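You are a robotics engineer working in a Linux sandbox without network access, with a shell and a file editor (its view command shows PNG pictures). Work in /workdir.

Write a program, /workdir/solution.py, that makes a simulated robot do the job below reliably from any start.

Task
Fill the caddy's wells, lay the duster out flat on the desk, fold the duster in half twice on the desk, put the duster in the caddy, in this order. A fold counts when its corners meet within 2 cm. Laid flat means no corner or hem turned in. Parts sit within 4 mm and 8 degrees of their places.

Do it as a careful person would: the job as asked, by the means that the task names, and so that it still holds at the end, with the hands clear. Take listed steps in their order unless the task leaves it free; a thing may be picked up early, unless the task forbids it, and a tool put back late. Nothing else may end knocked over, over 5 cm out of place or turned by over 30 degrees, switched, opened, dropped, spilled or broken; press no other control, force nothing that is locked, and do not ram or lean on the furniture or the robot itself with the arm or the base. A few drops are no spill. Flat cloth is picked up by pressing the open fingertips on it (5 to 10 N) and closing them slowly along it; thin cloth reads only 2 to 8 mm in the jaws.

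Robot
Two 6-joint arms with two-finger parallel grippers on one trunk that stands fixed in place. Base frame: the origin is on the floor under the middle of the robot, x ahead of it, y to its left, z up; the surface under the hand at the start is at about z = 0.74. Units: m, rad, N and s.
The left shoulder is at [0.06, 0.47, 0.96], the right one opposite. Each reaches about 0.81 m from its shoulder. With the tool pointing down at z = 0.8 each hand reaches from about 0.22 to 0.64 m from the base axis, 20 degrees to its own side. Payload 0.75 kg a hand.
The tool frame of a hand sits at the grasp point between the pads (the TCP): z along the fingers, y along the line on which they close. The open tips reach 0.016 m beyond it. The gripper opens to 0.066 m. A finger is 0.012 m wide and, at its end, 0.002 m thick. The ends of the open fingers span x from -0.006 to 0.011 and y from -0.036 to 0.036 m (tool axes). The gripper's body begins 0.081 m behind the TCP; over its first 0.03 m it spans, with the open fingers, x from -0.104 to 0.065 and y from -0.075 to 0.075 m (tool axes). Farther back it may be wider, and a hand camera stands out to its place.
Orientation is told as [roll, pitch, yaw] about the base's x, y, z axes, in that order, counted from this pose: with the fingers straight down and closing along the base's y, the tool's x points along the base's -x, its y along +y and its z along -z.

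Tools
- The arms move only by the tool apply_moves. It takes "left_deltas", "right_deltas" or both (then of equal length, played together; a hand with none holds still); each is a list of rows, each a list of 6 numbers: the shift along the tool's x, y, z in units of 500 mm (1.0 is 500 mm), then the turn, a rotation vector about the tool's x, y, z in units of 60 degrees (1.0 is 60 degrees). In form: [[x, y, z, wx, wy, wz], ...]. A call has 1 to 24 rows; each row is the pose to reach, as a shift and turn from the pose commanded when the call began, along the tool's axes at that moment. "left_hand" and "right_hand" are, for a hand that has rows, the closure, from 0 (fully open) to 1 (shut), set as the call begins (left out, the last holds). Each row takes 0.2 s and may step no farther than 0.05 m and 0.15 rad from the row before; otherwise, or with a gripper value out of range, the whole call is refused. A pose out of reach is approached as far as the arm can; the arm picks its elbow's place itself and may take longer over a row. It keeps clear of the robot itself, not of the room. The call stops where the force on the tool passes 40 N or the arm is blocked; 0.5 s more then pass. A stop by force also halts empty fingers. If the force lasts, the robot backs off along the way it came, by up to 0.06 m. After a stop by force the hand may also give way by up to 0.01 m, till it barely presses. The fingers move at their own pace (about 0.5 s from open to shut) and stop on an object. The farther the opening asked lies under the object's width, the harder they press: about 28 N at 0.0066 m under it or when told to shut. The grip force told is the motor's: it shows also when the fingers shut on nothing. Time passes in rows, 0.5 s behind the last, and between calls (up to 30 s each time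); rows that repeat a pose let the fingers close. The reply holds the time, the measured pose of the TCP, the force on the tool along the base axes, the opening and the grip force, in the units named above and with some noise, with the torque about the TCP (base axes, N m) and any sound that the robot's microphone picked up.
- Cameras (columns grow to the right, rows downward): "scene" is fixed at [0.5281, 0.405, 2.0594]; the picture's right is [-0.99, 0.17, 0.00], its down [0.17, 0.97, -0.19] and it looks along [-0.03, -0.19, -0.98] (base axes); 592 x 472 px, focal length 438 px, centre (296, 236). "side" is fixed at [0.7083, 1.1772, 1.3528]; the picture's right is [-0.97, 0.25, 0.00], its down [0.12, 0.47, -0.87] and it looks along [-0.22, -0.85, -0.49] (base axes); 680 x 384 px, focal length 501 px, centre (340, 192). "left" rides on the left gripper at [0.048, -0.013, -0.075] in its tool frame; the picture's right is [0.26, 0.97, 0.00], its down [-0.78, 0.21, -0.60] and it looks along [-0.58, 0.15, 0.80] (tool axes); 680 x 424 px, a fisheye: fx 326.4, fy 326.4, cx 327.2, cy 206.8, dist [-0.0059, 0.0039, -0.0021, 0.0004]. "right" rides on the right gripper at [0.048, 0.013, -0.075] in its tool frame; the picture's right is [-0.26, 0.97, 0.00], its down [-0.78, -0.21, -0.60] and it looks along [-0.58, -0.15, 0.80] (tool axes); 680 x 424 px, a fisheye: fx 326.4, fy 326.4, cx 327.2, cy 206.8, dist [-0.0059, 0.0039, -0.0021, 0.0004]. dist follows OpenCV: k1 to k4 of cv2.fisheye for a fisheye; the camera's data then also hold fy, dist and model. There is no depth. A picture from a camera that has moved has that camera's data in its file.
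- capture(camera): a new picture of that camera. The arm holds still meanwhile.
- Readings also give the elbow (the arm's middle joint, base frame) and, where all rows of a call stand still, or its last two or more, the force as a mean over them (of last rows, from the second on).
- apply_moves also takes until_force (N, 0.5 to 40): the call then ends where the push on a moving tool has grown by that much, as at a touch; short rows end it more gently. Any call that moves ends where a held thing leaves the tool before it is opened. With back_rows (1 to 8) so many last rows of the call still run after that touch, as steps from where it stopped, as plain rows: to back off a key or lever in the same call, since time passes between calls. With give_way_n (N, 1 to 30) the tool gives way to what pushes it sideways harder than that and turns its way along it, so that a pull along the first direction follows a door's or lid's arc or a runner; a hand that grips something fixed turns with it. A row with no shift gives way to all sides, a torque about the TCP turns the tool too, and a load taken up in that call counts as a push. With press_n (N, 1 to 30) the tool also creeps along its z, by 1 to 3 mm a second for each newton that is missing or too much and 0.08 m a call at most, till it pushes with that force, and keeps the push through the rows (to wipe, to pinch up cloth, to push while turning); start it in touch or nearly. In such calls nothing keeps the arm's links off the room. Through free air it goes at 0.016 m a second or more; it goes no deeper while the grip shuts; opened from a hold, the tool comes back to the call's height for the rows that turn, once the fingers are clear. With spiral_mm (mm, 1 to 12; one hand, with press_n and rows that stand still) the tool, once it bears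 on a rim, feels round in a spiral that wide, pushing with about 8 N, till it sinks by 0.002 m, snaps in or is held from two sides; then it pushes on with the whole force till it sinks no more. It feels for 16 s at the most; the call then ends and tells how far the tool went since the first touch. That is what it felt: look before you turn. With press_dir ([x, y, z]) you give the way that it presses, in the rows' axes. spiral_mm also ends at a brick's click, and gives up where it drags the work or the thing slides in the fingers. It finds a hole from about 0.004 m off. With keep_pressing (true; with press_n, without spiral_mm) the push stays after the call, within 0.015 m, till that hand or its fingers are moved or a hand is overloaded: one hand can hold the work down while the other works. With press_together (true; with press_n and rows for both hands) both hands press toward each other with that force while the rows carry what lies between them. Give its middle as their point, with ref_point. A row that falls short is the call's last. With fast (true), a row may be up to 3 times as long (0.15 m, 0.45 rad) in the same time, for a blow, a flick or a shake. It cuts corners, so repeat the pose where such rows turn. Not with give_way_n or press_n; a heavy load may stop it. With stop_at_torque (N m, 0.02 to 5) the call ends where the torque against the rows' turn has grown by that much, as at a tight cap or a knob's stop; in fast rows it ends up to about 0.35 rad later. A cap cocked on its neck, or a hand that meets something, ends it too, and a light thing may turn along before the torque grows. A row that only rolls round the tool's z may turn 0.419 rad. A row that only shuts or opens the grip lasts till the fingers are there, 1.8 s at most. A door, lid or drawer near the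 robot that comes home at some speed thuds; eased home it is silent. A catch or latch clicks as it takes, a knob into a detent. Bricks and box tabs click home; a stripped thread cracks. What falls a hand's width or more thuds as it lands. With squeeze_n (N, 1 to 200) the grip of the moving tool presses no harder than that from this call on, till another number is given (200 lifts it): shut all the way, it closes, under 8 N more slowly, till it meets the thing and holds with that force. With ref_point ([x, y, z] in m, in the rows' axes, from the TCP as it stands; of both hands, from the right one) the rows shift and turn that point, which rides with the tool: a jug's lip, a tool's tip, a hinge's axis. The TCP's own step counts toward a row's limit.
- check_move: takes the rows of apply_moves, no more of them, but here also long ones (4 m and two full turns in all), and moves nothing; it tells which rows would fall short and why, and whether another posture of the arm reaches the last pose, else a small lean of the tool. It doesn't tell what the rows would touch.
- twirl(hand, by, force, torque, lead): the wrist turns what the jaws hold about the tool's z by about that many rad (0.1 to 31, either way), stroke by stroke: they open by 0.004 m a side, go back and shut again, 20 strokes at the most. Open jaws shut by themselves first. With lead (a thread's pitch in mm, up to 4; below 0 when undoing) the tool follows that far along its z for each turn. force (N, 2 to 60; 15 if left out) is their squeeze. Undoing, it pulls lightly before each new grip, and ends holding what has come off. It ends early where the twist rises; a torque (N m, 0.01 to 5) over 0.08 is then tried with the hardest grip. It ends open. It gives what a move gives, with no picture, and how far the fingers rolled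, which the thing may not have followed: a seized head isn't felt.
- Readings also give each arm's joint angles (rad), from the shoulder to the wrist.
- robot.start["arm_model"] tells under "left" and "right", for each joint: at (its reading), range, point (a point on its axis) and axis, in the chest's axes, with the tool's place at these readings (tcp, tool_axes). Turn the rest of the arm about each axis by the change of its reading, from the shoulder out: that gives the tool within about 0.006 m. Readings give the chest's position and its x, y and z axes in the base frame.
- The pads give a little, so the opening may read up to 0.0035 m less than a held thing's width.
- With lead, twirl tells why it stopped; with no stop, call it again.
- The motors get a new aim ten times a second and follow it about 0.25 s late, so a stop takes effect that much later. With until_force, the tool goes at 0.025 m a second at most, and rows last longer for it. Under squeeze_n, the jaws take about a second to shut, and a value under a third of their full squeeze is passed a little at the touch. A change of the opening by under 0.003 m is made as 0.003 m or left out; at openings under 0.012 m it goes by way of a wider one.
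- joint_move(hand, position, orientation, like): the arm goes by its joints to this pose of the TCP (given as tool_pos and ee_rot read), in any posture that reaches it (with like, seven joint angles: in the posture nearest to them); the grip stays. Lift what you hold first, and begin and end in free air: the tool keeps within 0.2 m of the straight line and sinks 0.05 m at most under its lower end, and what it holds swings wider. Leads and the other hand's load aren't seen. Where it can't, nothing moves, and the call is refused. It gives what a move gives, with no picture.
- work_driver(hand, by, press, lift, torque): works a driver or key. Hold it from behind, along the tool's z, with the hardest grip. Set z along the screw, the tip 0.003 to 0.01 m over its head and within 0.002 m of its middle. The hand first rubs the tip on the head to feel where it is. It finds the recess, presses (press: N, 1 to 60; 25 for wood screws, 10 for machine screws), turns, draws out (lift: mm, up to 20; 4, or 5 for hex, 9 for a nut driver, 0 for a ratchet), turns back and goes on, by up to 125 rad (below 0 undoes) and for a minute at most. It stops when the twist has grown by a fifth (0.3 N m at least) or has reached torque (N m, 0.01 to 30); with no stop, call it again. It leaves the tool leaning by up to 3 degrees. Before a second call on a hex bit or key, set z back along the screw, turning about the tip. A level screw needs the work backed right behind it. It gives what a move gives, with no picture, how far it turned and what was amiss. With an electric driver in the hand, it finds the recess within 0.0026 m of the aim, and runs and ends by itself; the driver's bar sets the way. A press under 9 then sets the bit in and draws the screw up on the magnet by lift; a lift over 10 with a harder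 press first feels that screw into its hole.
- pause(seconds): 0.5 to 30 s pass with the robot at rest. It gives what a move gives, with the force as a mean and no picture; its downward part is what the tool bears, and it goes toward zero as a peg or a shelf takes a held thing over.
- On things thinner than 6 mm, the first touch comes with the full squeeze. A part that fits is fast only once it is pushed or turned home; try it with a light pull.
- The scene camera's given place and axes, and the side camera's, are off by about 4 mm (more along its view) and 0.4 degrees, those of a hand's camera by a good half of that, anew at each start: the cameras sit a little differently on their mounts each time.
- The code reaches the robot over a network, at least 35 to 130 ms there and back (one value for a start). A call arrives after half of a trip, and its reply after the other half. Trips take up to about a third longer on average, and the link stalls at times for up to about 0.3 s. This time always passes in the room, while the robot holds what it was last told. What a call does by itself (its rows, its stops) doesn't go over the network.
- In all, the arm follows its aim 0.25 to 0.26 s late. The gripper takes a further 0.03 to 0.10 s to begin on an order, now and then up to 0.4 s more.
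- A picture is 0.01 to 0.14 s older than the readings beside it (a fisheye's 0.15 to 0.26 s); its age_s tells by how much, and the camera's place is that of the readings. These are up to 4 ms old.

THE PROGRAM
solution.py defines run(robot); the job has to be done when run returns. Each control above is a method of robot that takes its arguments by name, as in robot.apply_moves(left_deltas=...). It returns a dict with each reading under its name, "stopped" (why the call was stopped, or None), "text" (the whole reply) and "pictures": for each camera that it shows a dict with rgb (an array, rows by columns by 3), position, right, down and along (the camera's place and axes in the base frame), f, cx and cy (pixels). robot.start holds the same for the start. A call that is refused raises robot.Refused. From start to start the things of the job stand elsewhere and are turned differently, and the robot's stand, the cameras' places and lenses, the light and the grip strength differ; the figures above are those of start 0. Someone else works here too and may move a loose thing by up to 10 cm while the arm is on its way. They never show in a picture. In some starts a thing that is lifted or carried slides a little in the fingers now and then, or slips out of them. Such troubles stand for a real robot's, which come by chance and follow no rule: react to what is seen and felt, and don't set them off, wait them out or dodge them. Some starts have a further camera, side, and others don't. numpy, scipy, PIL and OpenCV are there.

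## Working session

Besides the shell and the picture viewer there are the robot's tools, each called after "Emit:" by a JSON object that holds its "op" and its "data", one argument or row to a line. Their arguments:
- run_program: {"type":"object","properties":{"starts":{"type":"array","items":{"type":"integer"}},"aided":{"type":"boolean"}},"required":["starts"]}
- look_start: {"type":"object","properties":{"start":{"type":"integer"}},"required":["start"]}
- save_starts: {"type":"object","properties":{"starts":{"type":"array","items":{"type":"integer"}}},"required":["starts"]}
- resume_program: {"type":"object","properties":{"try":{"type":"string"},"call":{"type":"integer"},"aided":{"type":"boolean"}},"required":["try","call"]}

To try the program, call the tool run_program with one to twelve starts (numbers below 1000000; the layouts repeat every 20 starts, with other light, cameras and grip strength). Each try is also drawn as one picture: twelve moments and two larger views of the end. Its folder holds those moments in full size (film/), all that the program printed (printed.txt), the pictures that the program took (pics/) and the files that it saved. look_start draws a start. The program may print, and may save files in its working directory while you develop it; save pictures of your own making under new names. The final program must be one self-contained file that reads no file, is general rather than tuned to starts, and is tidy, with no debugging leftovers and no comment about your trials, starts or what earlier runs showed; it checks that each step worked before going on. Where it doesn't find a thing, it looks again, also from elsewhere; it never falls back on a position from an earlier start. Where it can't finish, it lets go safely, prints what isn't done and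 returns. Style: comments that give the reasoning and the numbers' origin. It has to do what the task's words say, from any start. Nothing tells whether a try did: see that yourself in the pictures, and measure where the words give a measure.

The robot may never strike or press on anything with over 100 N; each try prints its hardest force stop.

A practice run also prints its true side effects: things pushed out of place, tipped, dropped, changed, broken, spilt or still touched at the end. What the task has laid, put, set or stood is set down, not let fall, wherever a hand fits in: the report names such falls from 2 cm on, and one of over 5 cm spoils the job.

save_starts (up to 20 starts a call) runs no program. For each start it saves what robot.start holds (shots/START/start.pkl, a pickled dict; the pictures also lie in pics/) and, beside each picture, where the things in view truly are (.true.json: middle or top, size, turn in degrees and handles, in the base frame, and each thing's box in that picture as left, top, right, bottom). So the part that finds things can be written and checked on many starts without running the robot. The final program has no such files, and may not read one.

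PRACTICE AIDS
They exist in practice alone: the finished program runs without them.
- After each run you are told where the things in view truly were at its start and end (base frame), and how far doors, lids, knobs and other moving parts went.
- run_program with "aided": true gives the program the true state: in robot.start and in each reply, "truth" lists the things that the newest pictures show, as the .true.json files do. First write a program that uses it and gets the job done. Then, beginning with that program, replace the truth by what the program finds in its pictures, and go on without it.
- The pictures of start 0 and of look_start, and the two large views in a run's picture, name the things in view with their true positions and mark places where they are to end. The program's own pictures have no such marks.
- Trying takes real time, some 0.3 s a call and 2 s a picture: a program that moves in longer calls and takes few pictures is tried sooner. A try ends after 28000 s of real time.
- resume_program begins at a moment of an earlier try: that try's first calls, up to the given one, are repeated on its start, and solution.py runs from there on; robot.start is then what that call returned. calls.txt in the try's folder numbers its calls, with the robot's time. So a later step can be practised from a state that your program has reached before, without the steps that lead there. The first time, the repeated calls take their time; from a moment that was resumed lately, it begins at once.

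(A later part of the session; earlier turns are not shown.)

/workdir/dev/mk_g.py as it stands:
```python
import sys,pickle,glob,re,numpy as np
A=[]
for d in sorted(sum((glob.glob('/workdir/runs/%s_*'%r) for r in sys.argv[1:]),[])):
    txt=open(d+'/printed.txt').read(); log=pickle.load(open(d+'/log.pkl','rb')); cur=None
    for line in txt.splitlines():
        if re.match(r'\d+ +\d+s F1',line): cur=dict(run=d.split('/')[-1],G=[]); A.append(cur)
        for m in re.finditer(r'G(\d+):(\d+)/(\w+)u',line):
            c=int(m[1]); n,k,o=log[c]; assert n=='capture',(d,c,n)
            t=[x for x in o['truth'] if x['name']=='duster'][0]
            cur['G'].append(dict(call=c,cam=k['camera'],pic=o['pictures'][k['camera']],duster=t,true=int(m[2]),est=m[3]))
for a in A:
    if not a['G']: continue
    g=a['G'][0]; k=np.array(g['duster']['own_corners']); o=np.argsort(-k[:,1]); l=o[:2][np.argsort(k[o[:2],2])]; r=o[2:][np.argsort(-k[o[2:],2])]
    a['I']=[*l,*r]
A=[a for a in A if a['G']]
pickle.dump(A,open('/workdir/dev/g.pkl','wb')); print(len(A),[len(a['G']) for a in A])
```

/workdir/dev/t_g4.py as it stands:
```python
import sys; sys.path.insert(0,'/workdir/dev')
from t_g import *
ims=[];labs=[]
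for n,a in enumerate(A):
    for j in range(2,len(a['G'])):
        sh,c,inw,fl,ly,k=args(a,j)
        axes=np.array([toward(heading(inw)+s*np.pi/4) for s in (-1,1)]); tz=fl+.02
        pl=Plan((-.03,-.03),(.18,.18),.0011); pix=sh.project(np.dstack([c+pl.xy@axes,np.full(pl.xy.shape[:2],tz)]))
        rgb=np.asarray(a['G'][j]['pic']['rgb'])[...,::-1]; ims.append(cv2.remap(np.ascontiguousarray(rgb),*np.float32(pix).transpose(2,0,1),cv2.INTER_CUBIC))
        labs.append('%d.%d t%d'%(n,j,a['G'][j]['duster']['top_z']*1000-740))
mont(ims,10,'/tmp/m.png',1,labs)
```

Emit:
{"op": "run_program", "data": {
  "starts": [392,393,394,395,396,397,398,399,400,401,402,403],
  "aided": true
}}

```text
start 392: the program ran to its end; ended at 929 s after 684 calls; force stops 0; side effects: none; picture: runs/043_start392/film.png
truly, at the start (base frame, m): caddy middle [0.704, -0.207, 0.76], turned -154.0 degrees; polish bottle middle [0.303, -0.29, 0.797], turned -107.0 degrees; pot brush middle [0.466, -0.448, 0.776], turned 98.0 degrees; pumice block middle [0.367, -0.2, 0.775], turned -166.0 degrees; dry sponge middle [0.431, 0.031, 0.782], turned 63.0 degrees; duster middle [0.408, 0.23, 0.764], its own corners [[0.529, 0.264, 0.753], [0.445, 0.318, 0.743], [0.32, 0.174, 0.744], [0.491, 0.125, 0.743]], 27% lying open; desk top [0.599, 0.09, 0.74], turned 90.0 degrees; caddy top [0.689, -0.176, 0.745], turned -154.0 degrees
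truly, at the end (base frame, m): caddy middle [0.705, -0.208, 0.76], turned -153.0 degrees; polish bottle middle [0.836, -0.256, 0.802], turned -143.0 degrees; pot brush middle [0.776, -0.288, 0.781], turned 158.0 degrees; pumice block middle [0.716, -0.317, 0.78], turned -153.0 degrees; dry sponge middle [0.663, -0.346, 0.787], turned 27.0 degrees; duster middle [0.676, -0.19, 0.758], its own corners [[0.646, -0.296, 0.76], [0.643, -0.29, 0.751], [0.651, -0.289, 0.748], [0.655, -0.292, 0.767]], 26% lying open; desk top [0.599, 0.09, 0.74], turned 90.0 degrees; caddy top [0.689, -0.178, 0.745], turned -153.0 degrees
234   271s FILL [caddy(-79,-19,-60) s (-1,-1,-1)] pum0/4 pot0/4 dry17/4 pol8/2 NOT@169 (343,146,-5) tilt 0 pol17/6 NOT@205 (339,146,-5) tilt 0 pol17/3
303   364s FLAT [caddy(-120,-99,-29) s (-2,-1,0)] |0.27 drag 4 |0.62 far 3/4 O |0.98a0.977 slide |1.00 a1.000
328   400s F1 (12,6) (-1,7) 4/6
362   448s F2 max 15 (-6,5) (5,-3) (0,-8) (2,7) slide (12,6) (-1,7) G340:13/13u G345:7/7u 7
403   511s EXC Trouble("the duster doesn't lie neatly in the tray") [] G366:15/15u <15> swivel <17> slide <18> L0.80 max 18 (-6,2) (6,-3) (2,-8) (-1,9) 11 max 19 (-3,8) (7,-4) (1,-10) (-5,5) STOW True True (18,6) top 43 G403:19/20uX
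542   746s FLAT TOSS 6 |0.29 drag 3 |0.30 drag 7 |0.31 TOSS 9 |0.46 drag 2 |0.47 drag 5 |0.51 drag 3 |0.52 far 3/7 O |0.62 near 4/4 I |0.99 a0.996
571   785s F1 (3,0) (-5,12) 2/3
605   831s F2 max 7 (-1,3) (1,-2) (-2,-3) (2,2) slide (2,1) (-5,12) G583:2/0u G588:13/13u 5
684   929s END (1,-1,1) max 12 (3,-1) (-4,-4) (-4,3) (5,3) G609:7/6u <7> swivel <9> slide <10> L0.80 max 10 (0,1) (2,-2) (-2,-4) (0,5) 10 max 12 (1,3) (4,-4) (-2,-4) (-3,6) STOW True True (17,4) top 39 G646:12/10u [caddy(196,116,89) s (1,0,0)]

start 393: the program ran to its end; ended at 1022 s after 761 calls; force stops 0; side effects: none; picture: runs/043_start393/film.png
truly, at the start (base frame, m): caddy middle [0.642, -0.245, 0.76], turned 12.0 degrees; polish bottle middle [0.396, -0.481, 0.797], turned 110.0 degrees; pot brush middle [0.287, -0.413, 0.776], turned -148.0 degrees; pumice block middle [0.355, -0.186, 0.775], turned -134.0 degrees; dry sponge middle [0.283, 0.002, 0.782], turned -93.0 degrees; duster middle [0.394, 0.257, 0.761], its own corners [[0.526, 0.252, 0.763], [0.452, 0.338, 0.743], [0.341, 0.218, 0.743], [0.43, 0.127, 0.747]], 28% lying open; desk top [0.549, 0.04, 0.74], turned 90.0 degrees; caddy top [0.65, -0.279, 0.745], turned 12.0 degrees
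truly, at the end (base frame, m): caddy middle [0.643, -0.249, 0.76], turned 13.0 degrees; polish bottle middle [0.526, -0.17, 0.802], turned 82.0 degrees; pot brush middle [0.593, -0.154, 0.781], turned 161.0 degrees; pumice block middle [0.658, -0.139, 0.78], turned -166.0 degrees; dry sponge middle [0.716, -0.127, 0.787], turned -166.0 degrees; duster middle [0.423, 0.294, 0.755], its own corners [[0.367, 0.368, 0.765], [0.359, 0.379, 0.766], [0.357, 0.381, 0.749], [0.354, 0.369, 0.744]], 26% lying open; desk top [0.549, 0.04, 0.74], turned 90.0 degrees; caddy top [0.65, -0.282, 0.745], turned 13.0 degrees
196   206s FILL [caddy(0,0,70) s (1,0,0)] pum0/6 pot0/3 dry0/7 pol0/5
269   309s FLAT [caddy(-120,-59,20) s (1,-2,0)] |0.28 drag 2 |0.68 far 3/3 O |0.98a0.990 slide |0.99 a1.013
296   345s F1 (13,7) (-3,11) 7/8
331   392s F2 max 15 (-7,4) (7,-4) (2,-7) (-2,7) slide (13,7) (-2,10) G308:15/15u G313:10/10u 5
367   448s EXC Trouble("the duster doesn't lie neatly in the tray") [] G335:15/16u <15> slide <16> L0.80 max 16 (-7,3) (6,-4) (3,-7) (-2,8) 9 max 20 (-3,7) (9,-5) (2,-8) (-7,6) STOW True True (18,1) top 43 G367:20/27uX
445   574s FLAT TOSS 9 |0.33 drag 5 |0.36 drag 4 |0.48 far 2/6 O slide |1.00 a1.018
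471   610s F1 (10,9) (-7,8) 7/3
505   655s F2 max 17 (-7,6) (2,-3) (2,-8) (3,6) slide (9,9) (-7,9) G483:13/12u G488:11/12u 8
541   711s EXC Trouble("the duster doesn't lie neatly in the tray") [] G509:17/16u <17> slide <16> L0.80 max 16 (-7,4) (2,-4) (3,-8) (3,8) 14 max 18 (-7,6) (5,-3) (5,-8) (-3,6) STOW True True (5,2) top 44 G541:18/21uX
659   902s FLAT TOSS 7 |0.35 drag 5 |0.36 drag 4 |0.38 TOSS 6 |0.39 drag 4 |0.39 near 7/4 O |0.53 near 3/4 I |1.00 a1.009
686   938s F1 (3,13) (-11,17) 3/8
720   984s F2 max 16 (-5,5) (-2,-7) (0,-5) (8,6) slide (3,13) (-10,17) G698:13/15u G703:20/19u 5
724   988s EXC Trouble("the duster's corners don't meet") [] G724:16/infuX
Not done: spreading, folding and stowing the duster (the duster's corners don't meet).
761  1022s END (1,-4,0) max 16 (-5,5) (-2,-7) (0,-5) (8,6) [caddy(122,58,-91) s (0,2,0)]

start 394: the program ran to its end; ended at 823 s after 654 calls; force stops 0; side effects: none; picture: runs/043_start394/film.png
truly, at the start (base frame, m): caddy middle [0.583, -0.068, 0.76], turned -129.0 degrees; polish bottle middle [0.316, -0.163, 0.797], turned -113.0 degrees; pot brush middle [0.443, -0.306, 0.776], turned -15.0 degrees; pumice block middle [0.295, -0.257, 0.775], turned 180.0 degrees; dry sponge middle [0.323, 0.055, 0.782], turned -166.0 degrees; duster middle [0.455, 0.308, 0.762], its own corners [[0.57, 0.35, 0.763], [0.491, 0.399, 0.743], [0.388, 0.233, 0.744], [0.54, 0.206, 0.743]], 29% lying open; desk top [0.599, 0.14, 0.74], turned 90.0 degrees; caddy top [0.557, -0.047, 0.745], turned -129.0 degrees
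truly, at the end (base frame, m): caddy middle [0.583, -0.072, 0.76], turned -130.0 degrees; polish bottle middle [0.724, -0.066, 0.802], turned -76.0 degrees; pot brush middle [0.679, -0.119, 0.781], turned 62.0 degrees; pumice block middle [0.636, -0.168, 0.78], turned -129.0 degrees; dry sponge middle [0.599, -0.213, 0.787], turned -130.0 degrees; duster middle [0.428, 0.294, 0.754], its own corners [[0.357, 0.376, 0.748], [0.353, 0.37, 0.743], [0.368, 0.364, 0.767], [0.361, 0.38, 0.753]], 27% lying open; desk top [0.599, 0.14, 0.74], turned 90.0 degrees; caddy top [0.557, -0.05, 0.745], turned -130.0 degrees
189   193s FILL [caddy(-40,0,-70) s (0,0,0)] pum0/5 pot0/5 dry0/5 pol8/5
255   273s FLAT [caddy(-40,-260,-40) s (-1,-1,1)] |0.29 drag 3 |0.57 near 4/7 O |1.00 a0.997
284   311s F1 (7,4) (-5,9) 7/8
317   355s F2 max 14 (-6,2) (1,-3) (3,-7) (3,7) slide (7,4) (-5,9) G296:8/8u G301:10/10u 5
321   360s EXC Trouble("the duster's corners don't meet") [] G321:14/infuX
390   471s FLAT TOSS 5 |0.49 near 4/4 I |0.94 near 4/4 O slide |1.00 a1.011
420   510s F1 (10,8) (-4,11) 6/8
456   557s F2 max 16 (-5,1) (6,-6) (-2,-4) (1,9) slide (10,7) (-4,11) G432:12/12u G437:12/11u 8
460   562s EXC Trouble("the duster's corners don't meet") [] G460:16/21uX
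547   701s FLAT TOSS 7 |0.41 near MISS@493 30/26 O |0.44 near 4/4 I |0.95 near 4/4 O slide |1.00 a1.007
575   738s F1 (5,5) (-10,7) 4/8
610   784s F2 max 17 (-7,3) (-3,-3) (1,-8) (9,8) slide (5,6) (-9,8) G587:8/7u G592:12/12u 5
614   788s EXC Trouble("the duster's corners don't meet") [] G614:17/infuX
Not done: spreading, folding and stowing the duster (the duster's corners don't meet).
654   823s END (0,-3,-1) max 17 (-7,3) (-3,-3) (1,-8) (9,8) [caddy(77,258,110) s (0,3,1)]

start 395: the program ran to its end; ended at 888 s after 661 calls; force stops 0; side effects: none; picture: runs/043_start395/film.png
truly, at the start (base frame, m): caddy middle [0.571, -0.321, 0.76], turned 1.0 degrees; polish bottle middle [0.288, -0.06, 0.797], turned 57.0 degrees; pot brush middle [0.345, -0.2, 0.776], turned 46.0 degrees; pumice block middle [0.352, -0.412, 0.775], turned 18.0 degrees; dry sponge middle [0.559, 0.001, 0.782], turned 141.0 degrees; duster middle [0.452, 0.218, 0.762], its own corners [[0.579, 0.204, 0.76], [0.52, 0.274, 0.744], [0.384, 0.181, 0.744], [0.477, 0.087, 0.743]], 28% lying open; desk top [0.599, 0.09, 0.74], turned 90.0 degrees; caddy top [0.572, -0.355, 0.745], turned 1.0 degrees
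truly, at the end (base frame, m): caddy middle [0.572, -0.32, 0.76], turned 2.0 degrees; polish bottle middle [0.474, -0.22, 0.802], turned 37.0 degrees; pot brush middle [0.542, -0.218, 0.781], turned -67.0 degrees; pumice block middle [0.608, -0.216, 0.78], turned 1.0 degrees; dry sponge middle [0.668, -0.213, 0.787], turned 3.0 degrees; duster middle [0.58, -0.342, 0.758], its own corners [[0.648, -0.257, 0.748], [0.634, -0.26, 0.772], [0.648, -0.26, 0.763], [0.647, -0.261, 0.753]], 26% lying open; desk top [0.599, 0.09, 0.74], turned 90.0 degrees; caddy top [0.573, -0.354, 0.745], turned 2.0 degrees
209   234s FILL [caddy(0,0,40) s (-2,-1,0)] pum0/5 pot0/0 NOT@105 (-31,226,-5) tilt 0 pot0/4 pol0/4 dry>desk34/1 dry17/4
330   406s FLAT [caddy(-59,0,59) s (-1,2,0)] |0.28 drag 4 |0.47 drag 4 |0.60 drag 4 |0.66 far 3/4 O |0.97 near 5/4 O slide |1.00 a0.994
357   443s F1 (8,5) (-8,8) 3/7
391   490s F2 max 14 (-4,2) (4,-3) (-1,-7) (1,8) slide (7,5) (-9,8) G369:9/9u G374:12/11u 4
426   547s EXC Trouble("the duster doesn't lie neatly in the tray") [] G395:14/14u <14> slide <16> L0.80 max 16 (-4,2) (4,-4) (-1,-7) (1,9) 11 max 24 (-1,0) (7,-4) (1,-9) (-7,13) STOW True True (16,8) top 48 G426:24/25uX
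528   713s FLAT TOSS 4 |0.29 drag 2 |0.31 drag 8 |0.41 drag 6 |0.77 drag 6 |0.91 slide |0.92 near 2/4 I |1.00 a0.988
556   751s F1 (1,3) (-12,12) 4/3
589   797s F2 max 17 (-4,3) (-2,-3) (-1,-8) (7,7) slide (1,4) (-11,11) G568:4/0u G573:16/16u 8
661   888s END (1,1,0) max 14 (4,-2) (2,2) (4,1) (-10,-2) G593:17/17u <17> slide <17> L0.80 max 17 (-3,3) (-2,-4) (-1,-7) (5,9) 12 max 14 (-3,-3) (1,-3) (0,-4) (1,10) STOW True True (8,12) top 45 G623:14/14u [caddy(55,0,-100) s (0,0,0)]

start 396: the program ran to its end; ended at 1132 s after 829 calls; force stops 0; side effects: none; picture: runs/043_start396/film.png
truly, at the start (base frame, m): caddy middle [0.606, -0.1, 0.76], turned 2.0 degrees; polish bottle middle [0.337, 0.009, 0.797], turned -161.0 degrees; pot brush middle [0.396, -0.306, 0.776], turned -147.0 degrees; pumice block middle [0.411, -0.194, 0.775], turned -75.0 degrees; dry sponge middle [0.423, 0.116, 0.782], turned -151.0 degrees; duster middle [0.433, 0.428, 0.762], its own corners [[0.56, 0.425, 0.761], [0.499, 0.495, 0.743], [0.349, 0.395, 0.744], [0.458, 0.291, 0.743]], 28% lying open; desk top [0.549, 0.24, 0.74], turned 90.0 degrees; caddy top [0.607, -0.134, 0.745], turned 2.0 degrees
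truly, at the end (base frame, m): caddy middle [0.615, -0.101, 0.76], turned 2.0 degrees; polish bottle middle [0.516, -0.001, 0.802], turned 96.0 degrees; pot brush middle [0.583, 0.001, 0.781], turned 150.0 degrees; pumice block middle [0.65, 0.004, 0.78], turned -178.0 degrees; dry sponge middle [0.71, 0.006, 0.787], turned 3.0 degrees; duster middle [0.417, 0.291, 0.754], its own corners [[0.354, 0.364, 0.763], [0.349, 0.377, 0.759], [0.351, 0.377, 0.749], [0.346, 0.368, 0.746]], 27% lying open; desk top [0.549, 0.24, 0.74], turned 90.0 degrees; caddy top [0.616, -0.135, 0.745], turned 2.0 degrees
234   267s FILL [caddy(60,-159,70) s s s (1,-1,0)] pum8/4 pot0/3 pol0/4 dry>desk0/1 dry25/7
330   399s FLAT [caddy(-200,-20,20) s (0,2,0)] |0.28 drag 3 |0.53 far 4/3 O |0.95 slide |0.98a0.976 near 4/4 I |0.99 a0.995
357   436s F1 (1,3) (-7,12) 3/3
391   483s F2 max 17 (-1,5) (0,0) (-4,-10) (4,5) slide (1,3) (-8,12) G369:3/0u G374:14/14u 4
395   488s EXC Trouble("the duster's corners don't meet") [] G395:17/22uX
529   710s FLAT TOSS 2 |0.27 drag MISS@428 26 |0.27 drag 7 |0.27 TOSS 7 |0.57 drag 3 |0.76 near 3/4 I |0.87 near 3/4 O slide |1.00 a1.014
556   747s F1 (3,4) (-1,5) 3/6
591   794s F2 max 19 (-2,-1) (1,-5) (-2,-6) (3,12) slide (3,5) (-1,5) G568:6/6u G573:5/4u 4
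595   800s EXC Trouble("the duster's corners don't meet") [] G595:19/26uX
726  1007s FLAT TOSS 5 GIVEUP@610 [0.0] |0.26 drag 4 |0.28 drag 8 |0.27 TOSS 4 |0.36 drag 5 |0.37 drag 3 |0.62 far 3/3 O |0.64 near 4/4 I |0.99 a0.988
754  1045s F1 (4,9) (-7,13) 3/3
788  1092s F2 max 14 (-4,3) (1,-5) (-1,-6) (4,8) slide (4,10) (-7,14) G766:11/11u G771:16/15u 6
792  1098s EXC Trouble("the duster's corners don't meet") [] G792:14/infuX
Not done: spreading, folding and stowing the duster (the duster's corners don't meet).
  [call 812 stopped: in row 4 (right hand): the arm was blocked; the commanded pose]
829  1132s END (9,-1,0) max 14 (-4,3) (1,-5) (-1,-6) (4,8) [caddy(140,181,-89) s (-9,-1,0)]

start 397: the program ran to its end; ended at 904 s after 686 calls; force stops 0; side effects: none; picture: runs/043_start397/film.png
truly, at the start (base frame, m): caddy middle [0.672, -0.3, 0.76], turned -30.0 degrees; polish bottle middle [0.451, -0.355, 0.797], turned 84.0 degrees; pot brush middle [0.386, -0.222, 0.776], turned 171.0 degrees; pumice block middle [0.361, -0.353, 0.775], turned 14.0 degrees; dry sponge middle [0.325, -0.127, 0.782], turned -92.0 degrees; duster middle [0.38, 0.298, 0.762], its own corners [[0.5, 0.239, 0.757], [0.471, 0.332, 0.743], [0.297, 0.296, 0.744], [0.324, 0.173, 0.757]], 28% lying open; desk top [0.549, 0.04, 0.74], turned 90.0 degrees; caddy top [0.655, -0.329, 0.745], turned -30.0 degrees
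truly, at the end (base frame, m): caddy middle [0.672, -0.293, 0.76], turned -26.0 degrees; polish bottle middle [0.634, -0.159, 0.802], turned 29.0 degrees; pot brush middle [0.694, -0.189, 0.781], turned 71.0 degrees; pumice block middle [0.753, -0.217, 0.78], turned -26.0 degrees; dry sponge middle [0.806, -0.243, 0.787], turned 154.0 degrees; duster middle [0.662, -0.326, 0.759], its own corners [[0.772, -0.308, 0.759], [0.762, -0.297, 0.77], [0.761, -0.297, 0.749], [0.764, -0.306, 0.754]], 26% lying open; desk top [0.549, 0.04, 0.74], turned 90.0 degrees; caddy top [0.657, -0.324, 0.745], turned -26.0 degrees
231   249s FILL [caddy(0,0,99) s s s (2,0,0)] pum0/7 pot0/5 dry17/6 pol0/3
364   446s FLAT [caddy(-160,0,29) s (0,2,0)] |0.28 drag 6 |0.51 far 5/4 O |0.74 far blind@299 MISS@299 39/39 O |0.74 far blind@306 5/5 O |0.79 near 4/4 I |0.93 near 4/3 O |1.00 a1.010
390   483s F1 (4,5) (-6,3) 3/7
424   532s F2 max 22 (-2,3) (2,0) (-1,-13) (0,9) slide (4,5) (-6,3) G402:6/7u G407:7/0u 6
428   537s EXC Trouble("the duster's corners don't meet") [] G428:22/21uX
524   697s FLAT TOSS 8 |0.26 drag 4 |0.46 drag 3 |0.47 near 3/4 I |0.91 near 3/4 O slide |1.00 a1.020
553   737s F1 (6,6) (-5,6) 4/6
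587   785s F2 max 19 (1,0) (6,-4) (-2,-6) (-5,10) slide (6,5) (-5,6) G565:8/7u G570:8/8u 4
686   904s END (0,7,4) max 16 (-3,-6) (-2,4) (6,7) (-2,-5) G591:19/17u <19> slide <18> L0.80 max 18 (1,0) (6,-5) (-1,-5) (-5,10) 10 max 16 (-3,6) (4,-1) (1,-10) (-2,5) STOW True True (6,1) top 49 G622:16/16u [caddy(159,1,-130) s s (0,-8,-3)]

start 398: the program ran to its end; ended at 537 s after 436 calls; force stops 0; side effects: none; picture: runs/043_start398/film.png
truly, at the start (base frame, m): caddy middle [0.591, 0.066, 0.76], turned 112.0 degrees; polish bottle middle [0.284, -0.067, 0.797], turned 121.0 degrees; pot brush middle [0.307, -0.238, 0.776], turned -111.0 degrees; pumice block middle [0.354, 0.134, 0.775], turned 35.0 degrees; dry sponge middle [0.296, 0.003, 0.782], turned -100.0 degrees; duster middle [0.468, 0.536, 0.766], its own corners [[0.588, 0.486, 0.757], [0.543, 0.588, 0.743], [0.38, 0.527, 0.743], [0.45, 0.396, 0.759]], 26% lying open; desk top [0.599, 0.29, 0.74], turned 90.0 degrees; caddy top [0.623, 0.079, 0.745], turned 112.0 degrees
truly, at the end (base frame, m): caddy middle [0.584, 0.053, 0.76], turned 113.0 degrees; polish bottle middle [0.527, -0.075, 0.802], turned 173.0 degrees; pot brush middle [0.499, -0.013, 0.781], turned 177.0 degrees; pumice block middle [0.472, 0.048, 0.78], turned -67.0 degrees; dry sponge middle [0.449, 0.103, 0.787], turned -67.0 degrees; duster middle [0.607, 0.071, 0.757], its own corners [[0.513, 0.131, 0.748], [0.516, 0.134, 0.753], [0.526, 0.138, 0.761], [0.525, 0.121, 0.768]], 27% lying open; desk top [0.599, 0.29, 0.74], turned 90.0 degrees; caddy top [0.615, 0.067, 0.745], turned 113.0 degrees
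193   217s FILL [caddy(-59,-140,0) s (-3,-3,0)] pot0/0 NOT@80 (42,121,-5) tilt 0 pot0/4 pum17/5 unseen dry8/5 pol0/4
262   314s FLAT [caddy(-60,-160,-20) s (0,0,0)] |0.26 drag 3 |0.55 far 3/2 O |0.98a0.987 slide |1.00 a1.013
292   357s F1 (3,4) (-7,11) 4/2
327   404s F2 max 17 (-7,2) (-5,-3) (7,-7) (5,8) slide (2,4) (-8,11) G304:4/0u G309:14/13u 6
436   536s END (-7,-13,0) max 17 (-7,0) (-4,-3) (6,-7) (5,10) G331:17/14u <17> slide <17> L0.80 max 17 (-8,1) (-4,-4) (8,-7) (4,10) 11 max 17 (-6,-2) (-2,-5) (8,-4) (0,11) STOW True True (7,6) top 44 G363:17/16u [caddy(114,294,20) s s s (4,10,0)]

start 399: the program ran to its end; ended at 266 s after 245 calls; force stops 0; side effects: none; picture: runs/043_start399/film.png
truly, at the start (base frame, m): caddy middle [0.616, -0.162, 0.76], turned 74.0 degrees; polish bottle middle [0.39, -0.23, 0.797], turned 67.0 degrees; pot brush middle [0.333, -0.325, 0.776], turned 139.0 degrees; pumice block middle [0.393, -0.128, 0.775], turned -153.0 degrees; dry sponge middle [0.371, 0.053, 0.782], turned -152.0 degrees; duster middle [0.403, 0.393, 0.763], its own corners [[0.518, 0.438, 0.761], [0.44, 0.477, 0.744], [0.332, 0.328, 0.744], [0.486, 0.291, 0.743]], 27% lying open; desk top [0.599, 0.19, 0.74], turned 90.0 degrees; caddy top [0.649, -0.172, 0.745], turned 74.0 degrees
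truly, at the end (base frame, m): caddy middle [0.607, -0.166, 0.76], turned 74.0 degrees; polish bottle middle [0.481, -0.228, 0.802], turned 31.0 degrees; pot brush middle [0.501, -0.165, 0.781], turned 157.0 degrees; pumice block middle [0.517, -0.099, 0.78], turned 75.0 degrees; dry sponge middle [0.534, -0.044, 0.787], turned 74.0 degrees; duster middle [0.403, 0.393, 0.763], its own corners [[0.518, 0.438, 0.761], [0.44, 0.477, 0.744], [0.332, 0.328, 0.744], [0.486, 0.291, 0.743]], 27% lying open; desk top [0.599, 0.19, 0.74], turned 90.0 degrees; caddy top [0.64, -0.175, 0.745], turned 74.0 degrees
193   208s FILL [caddy(-20,-19,9) s (-3,0,1)] pum0/5 pot0/4 dry17/9 pol0/5
200   216s FLAT [caddy(-99,-119,20) s
200   216s EXC Trouble("the right arm can't reach [ 0.63 -0.31  0.78]") []
210   229s FLAT [caddy(-99,-120,20) s
210   229s EXC Trouble("the right arm can't reach [ 0.63 -0.31  0.78]") []
219   241s FLAT [caddy(-99,-120,20) s
219   241s EXC Trouble("the right arm can't reach [ 0.63 -0.31  0.79]") []
Not done: spreading, folding and stowing the duster (the right arm can't reach [ 0.63 -0.31  0.79]).
245   266s END (-9,-4,0) max 216 (74,-54) (-4,-93) (-112,55) (42,93) [caddy(15,19,-8) s (8,2,0)]

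start 400: the program ran to its end; ended at 577 s after 452 calls; force stops 0; side effects: none; picture: runs/043_start400/film.png
truly, at the start (base frame, m): caddy middle [0.658, -0.248, 0.76], turned 158.0 degrees; polish bottle middle [0.416, -0.306, 0.797], turned 150.0 degrees; pot brush middle [0.317, -0.331, 0.776], turned -156.0 degrees; pumice block middle [0.409, -0.189, 0.775], turned -67.0 degrees; dry sponge middle [0.377, -0.412, 0.782], turned -104.0 degrees; duster middle [0.425, 0.208, 0.762], its own corners [[0.549, 0.235, 0.761], [0.466, 0.282, 0.743], [0.351, 0.147, 0.744], [0.496, 0.093, 0.743]], 28% lying open; desk top [0.599, 0.09, 0.74], turned 90.0 degrees; caddy top [0.671, -0.216, 0.745], turned 158.0 degrees
truly, at the end (base frame, m): caddy middle [0.658, -0.247, 0.76], turned 159.0 degrees; polish bottle middle [0.71, -0.378, 0.802], turned 178.0 degrees; pot brush middle [0.646, -0.354, 0.781], turned -145.0 degrees; pumice block middle [0.585, -0.329, 0.78], turned -21.0 degrees; dry sponge middle [0.53, -0.307, 0.787], turned -21.0 degrees; duster middle [0.648, -0.211, 0.758], its own corners [[0.558, -0.266, 0.77], [0.558, -0.258, 0.748], [0.555, -0.256, 0.753], [0.545, -0.253, 0.758]], 27% lying open; desk top [0.599, 0.09, 0.74], turned 90.0 degrees; caddy top [0.67, -0.215, 0.745], turned 159.0 degrees
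192   210s FILL [caddy(0,-19,-20) s (0,-2,0)] pum0/3 pot0/5 dry0/4 pol8/0 NOT@155 (250,87,-5) tilt 0 pol8/6
323   401s FLAT [caddy(-160,-60,-20) s (-2,-2,0)] |0.28 drag 4 |0.47 far 3/3 O |0.95 drag 4 |0.98a0.980 slide |1.00a1.008 drag 3 slide |1.00a1.011 near 3/3 I |0.99 a1.018
349   438s F1 (2,2) (-6,10) 2/3
383   485s F2 max 15 (-1,1) (0,-1) (0,-7) (1,8) slide (2,2) (-6,10) G361:3/0u G366:12/11u 5
452   576s END (0,1,1) max 18 (4,2) (2,-1) (-5,-9) (0,9) G387:15/16u <15> swivel <17> slide <18> L0.80 max 18 (0,0) (1,-2) (1,-8) (-2,10) 9 max 17 (2,4) (3,0) (1,-10) (-5,6) STOW True True (22,4) top 41 G424:17/17u [caddy(157,74,39) s (0,0,0)]

start 401: the program ran to its end; ended at 570 s after 439 calls; force stops 0; side effects: none; picture: runs/043_start401/film.png
truly, at the start (base frame, m): caddy middle [0.543, -0.214, 0.76], turned -20.0 degrees; polish bottle middle [0.307, -0.236, 0.797], turned -46.0 degrees; pot brush middle [0.32, -0.346, 0.776], turned -39.0 degrees; pumice block middle [0.33, -0.063, 0.775], turned -124.0 degrees; dry sponge middle [0.422, 0.044, 0.782], turned 104.0 degrees; duster middle [0.443, 0.437, 0.763], its own corners [[0.571, 0.451, 0.761], [0.499, 0.503, 0.743], [0.386, 0.389, 0.743], [0.489, 0.311, 0.743]], 28% lying open; desk top [0.599, 0.19, 0.74], turned 90.0 degrees; caddy top [0.532, -0.246, 0.745], turned -20.0 degrees
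truly, at the end (base frame, m): caddy middle [0.545, -0.214, 0.76], turned -21.0 degrees; polish bottle middle [0.493, -0.084, 0.802], turned -78.0 degrees; pot brush middle [0.557, -0.108, 0.781], turned -27.0 degrees; pumice block middle [0.62, -0.133, 0.78], turned 159.0 degrees; dry sponge middle [0.675, -0.154, 0.787], turned 159.0 degrees; duster middle [0.526, -0.24, 0.758], its own corners [[0.424, -0.268, 0.754], [0.427, -0.274, 0.748], [0.434, -0.274, 0.768], [0.419, -0.268, 0.767]], 26% lying open; desk top [0.599, 0.19, 0.74], turned 90.0 degrees; caddy top [0.533, -0.246, 0.745], turned -21.0 degrees
226   252s FILL [caddy(20,-100,-59) s (-1,-2,0)] pum17/4 pot17/7 dry17/7 pol17/5 NOT@196 (-21,-349,-5) tilt 0 pol17/4
313   399s FLAT |0.28 drag 4 |0.52 far 5/3 O |0.92 near 3/3 I |0.91 near 3/3 O slide |1.00 a1.019
340   437s F1 (4,6) (-10,13) 3/6
374   484s F2 max 11 (-3,3) (1,-3) (-2,-5) (5,5) slide (4,7) (-11,14) G352:8/8u G357:18/16u 5
439   570s END (2,0,0) max 16 (0,3) (-1,-3) (-6,-4) (7,4) G378:11/11u <11> slide <13> L0.80 max 13 (-4,2) (1,-4) (-2,-4) (5,6) 10 max 15 (-2,2) (2,-4) (-1,-7) (1,8) STOW True True (-9,3) top 48 G409:15/14u [caddy(-21,98,60) s (-2,1,0)]

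start 402: the program ran to its end; ended at 995 s after 749 calls; force stops 1, the hardest at 40 N; side effects: none; picture: runs/043_start402/film.png
truly, at the start (base frame, m): caddy middle [0.636, -0.173, 0.76], turned -146.0 degrees; polish bottle middle [0.339, -0.124, 0.797], turned -72.0 degrees; pot brush middle [0.334, -0.386, 0.776], turned -114.0 degrees; pumice block middle [0.325, -0.215, 0.775], turned -35.0 degrees; dry sponge middle [0.313, -0.001, 0.782], turned -68.0 degrees; duster middle [0.444, 0.367, 0.763], its own corners [[0.552, 0.294, 0.757], [0.535, 0.406, 0.743], [0.363, 0.375, 0.743], [0.398, 0.24, 0.747]], 28% lying open; desk top [0.549, 0.14, 0.74], turned 90.0 degrees; caddy top [0.617, -0.145, 0.745], turned -146.0 degrees
truly, at the end (base frame, m): caddy middle [0.644, -0.17, 0.76], turned -144.0 degrees; polish bottle middle [0.782, -0.197, 0.802], turned -83.0 degrees; pot brush middle [0.727, -0.237, 0.781], turned -64.0 degrees; pumice block middle [0.673, -0.276, 0.78], turned 37.0 degrees; dry sponge middle [0.626, -0.31, 0.787], turned 36.0 degrees; duster middle [0.419, 0.296, 0.755], its own corners [[0.354, 0.378, 0.75], [0.352, 0.381, 0.767], [0.36, 0.369, 0.768], [0.349, 0.374, 0.745]], 25% lying open; desk top [0.549, 0.14, 0.74], turned 90.0 degrees; caddy top [0.624, -0.142, 0.745], turned -144.0 degrees
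189   200s FILL [caddy(-79,-19,-40) s (-2,0,0)] pum0/3 pot0/7 dry0/6 pol8/6
259   291s FLAT [caddy(-60,-140,-49) s (0,0,0)] |0.28 drag 4 |0.53 far 3/2 O slide |1.00 a1.017
287   328s F1 (2,4) (-3,9) 6/2
321   373s F2 max 17 (-3,5) (-1,-1) (1,-10) (3,7) slide (2,4) (-4,9) G299:4/0u G304:10/9u 4
325   378s EXC Trouble("the duster's corners don't meet") [] G325:17/24uX
  [call 427 stopped: in row 19 (right hand): the force on the tool passed its limit]
504   660s FLAT TOSS 7 GIVEUP@339 [0.0] |0.27 drag 5 |0.27 drag 4 |0.28 TOSS 6 |0.31 drag 2 |0.35 drag 4 |0.47 far 2/5 GIVEUP@428 [4.3, 2.5] O |0.42 far 2/4 O |0.91 near 4/4 I |0.93 near 4/4 O slide |1.00 a1.015
532   697s F1 (-4,2) (-7,7) 2/2
566   742s F2 max 27 (0,4) (-5,5) (-4,-16) (9,7) slide (-4,2) (-6,7) G544:4/0u G549:9/9u 4
570   747s EXC Trouble("the duster's corners don't meet") [] G570:27/infuX
645   873s FLAT TOSS 7 |0.39 near 4/3 I |0.94 near 3/3 O slide |1.00 a1.023
672   909s F1 (6,3) (-10,10) 3/4
706   955s F2 max 14 (-5,1) (0,-2) (-2,-6) (6,7) slide (6,4) (-10,10) G684:7/6u G689:14/14u 5
710   960s EXC Trouble("the duster's corners don't meet") [] G710:14/infuX
Not done: spreading, folding and stowing the duster (the duster's corners don't meet).
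749   994s END (8,2,2) max 14 (-5,1) (0,-2) (-2,-6) (6,7) [caddy(137,159,89) s (-4,-2,-1)]

start 403: the program ran to its end; ended at 1271 s after 867 calls; force stops 0; side effects: none; picture: runs/043_start403/film.png
truly, at the start (base frame, m): caddy middle [0.499, -0.297, 0.76], turned -2.0 degrees; polish bottle middle [0.506, -0.084, 0.797], turned 162.0 degrees; pot brush middle [0.298, -0.265, 0.776], turned -85.0 degrees; pumice block middle [0.548, -0.001, 0.775], turned 108.0 degrees; dry sponge middle [0.386, 0.106, 0.782], turned -27.0 degrees; duster middle [0.467, 0.414, 0.761], its own corners [[0.599, 0.422, 0.759], [0.524, 0.482, 0.743], [0.416, 0.371, 0.743], [0.513, 0.29, 0.746]], 28% lying open; desk top [0.599, 0.19, 0.74], turned 90.0 degrees; caddy top [0.498, -0.331, 0.745], turned -2.0 degrees
truly, at the end (base frame, m): caddy middle [0.501, -0.296, 0.76], turned -3.0 degrees; polish bottle middle [0.412, -0.187, 0.802], turned -147.0 degrees; pot brush middle [0.48, -0.19, 0.781], turned -83.0 degrees; pumice block middle [0.546, -0.194, 0.78], turned 177.0 degrees; dry sponge middle [0.605, -0.197, 0.787], turned -3.0 degrees; duster middle [0.486, -0.327, 0.759], its own corners [[0.397, -0.39, 0.76], [0.414, -0.397, 0.775], [0.406, -0.399, 0.748], [0.403, -0.391, 0.755]], 26% lying open; desk top [0.599, 0.19, 0.74], turned 90.0 degrees; caddy top [0.5, -0.33, 0.745], turned -3.0 degrees
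194   242s FILL pot0/3 pol8/8 pum>desk34/1 pum0/3 dry>desk0/1 dry17/3
281   366s FLAT [caddy(0,-20,-90) s (-1,-2,0)] |0.28 drag 6 |0.54 far 5/2 O |0.93 near 4/4 I |1.00 a0.994
309   404s F1 (14,8) (-9,15) 3/2
343   452s F2 max 16 (-8,6) (5,-4) (0,-5) (3,3) slide (14,8) (-9,15) G321:16/16u G326:17/17u 7
402   554s EXC Trouble("the duster doesn't lie neatly in the tray") [] G347:16/16u <16> slide <17> swivel slide <17> swivel <17> slide <17> L0.80 max 17 (-8,4) (6,-4) (1,-5) (1,6) 12 max 17 (-5,7) (8,-4) (0,-7) (-3,4) STOW True True (-16,-2) top 45 G402:17/20uX
627   926s FLAT TOSS 4 |0.25 drag 5 |0.26 drag 6 |0.28 TOSS 11 |0.31 drag 3 |0.33 near 4/6 O |0.52 drag 3 |0.52 drag TOSS 2 GIVEUP@521 [0.0] |0.52 drag TOSS 6 |0.31 drag 5 |0.31 far 4/3 O |0.98a0.956 slide |1.00a0.984 near 4/4 I |1.00a0.981 near 4/4 O |1.00 a0.991
656   966s F1 (6,7) (-7,11) 3/6
690  1014s F2 max 15 (-2,2) (3,-5) (-4,-5) (3,8) slide (5,6) (-7,12) G668:8/8u G673:14/13u 6
694  1019s EXC Trouble("the duster's corners don't meet") [] G694:15/infuX
735  1091s FLAT TOSS 7 |0.41 near 4/3 I |1.00 a0.989
762  1129s F1 (8,3) (-2,10) 2/5
796  1177s F2 max 16 (-6,0) (1,-4) (2,-6) (2,10) slide (8,3) (-2,10) G774:9/8u G779:10/10u 7
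831  1235s EXC Trouble("the duster doesn't lie neatly in the tray") [] G800:16/19u <16> slide <17> L0.80 max 17 (-6,0) (2,-4) (3,-6) (1,11) 9 max 18 (-5,0) (3,-1) (5,-7) (-4,9) STOW True True (-14,2) top 49 G831:18/22uX
Not done: spreading, folding and stowing the duster (the duster doesn't lie neatly in the tray).
867  1270s END (2,1,0) max 18 (1,5) (-2,-3) (-8,-4) (9,2) [caddy(-1,16,89) s (-2,-2,0)]
```

```bash
cd /workdir; cp dev/g.pkl dev/g042.pkl; python3 dev/mk_g.py 042 043; sed -i 's/^for n,a in enumerate(A):/for n,a in list(enumerate(A))[34:]:/' dev/t_g4.py; sed -i "s/labs.append('%d.%d t%d'%(n,j,a\['G'\]\[j\]\['duster'\]\['top_z'\]\*1000-740))/labs.append('%d.%d %s\/%s'%(n,j,a['G'][j]['true'],a['G'][j]['est']))/; s/,.0011)/,.0009)/; s/mont(ims,10/mont(ims,8/" dev/t_g4.py; python3 dev/t_g4.py
```

```text
58 [4, 3, 4, 4, 4, 4, 2, 4, 3, 4, 2, 3, 4, 4, 4, 2, 3, 2, 4, 3, 4, 4, 3, 4, 4, 4, 4, 4, 2, 4, 4, 3, 3, 4, 4, 4, 4, 4, 3, 3, 3, 3, 4, 4, 3, 3, 3, 3, 4, 4, 4, 4, 3, 3, 3, 4, 3, 4]
```

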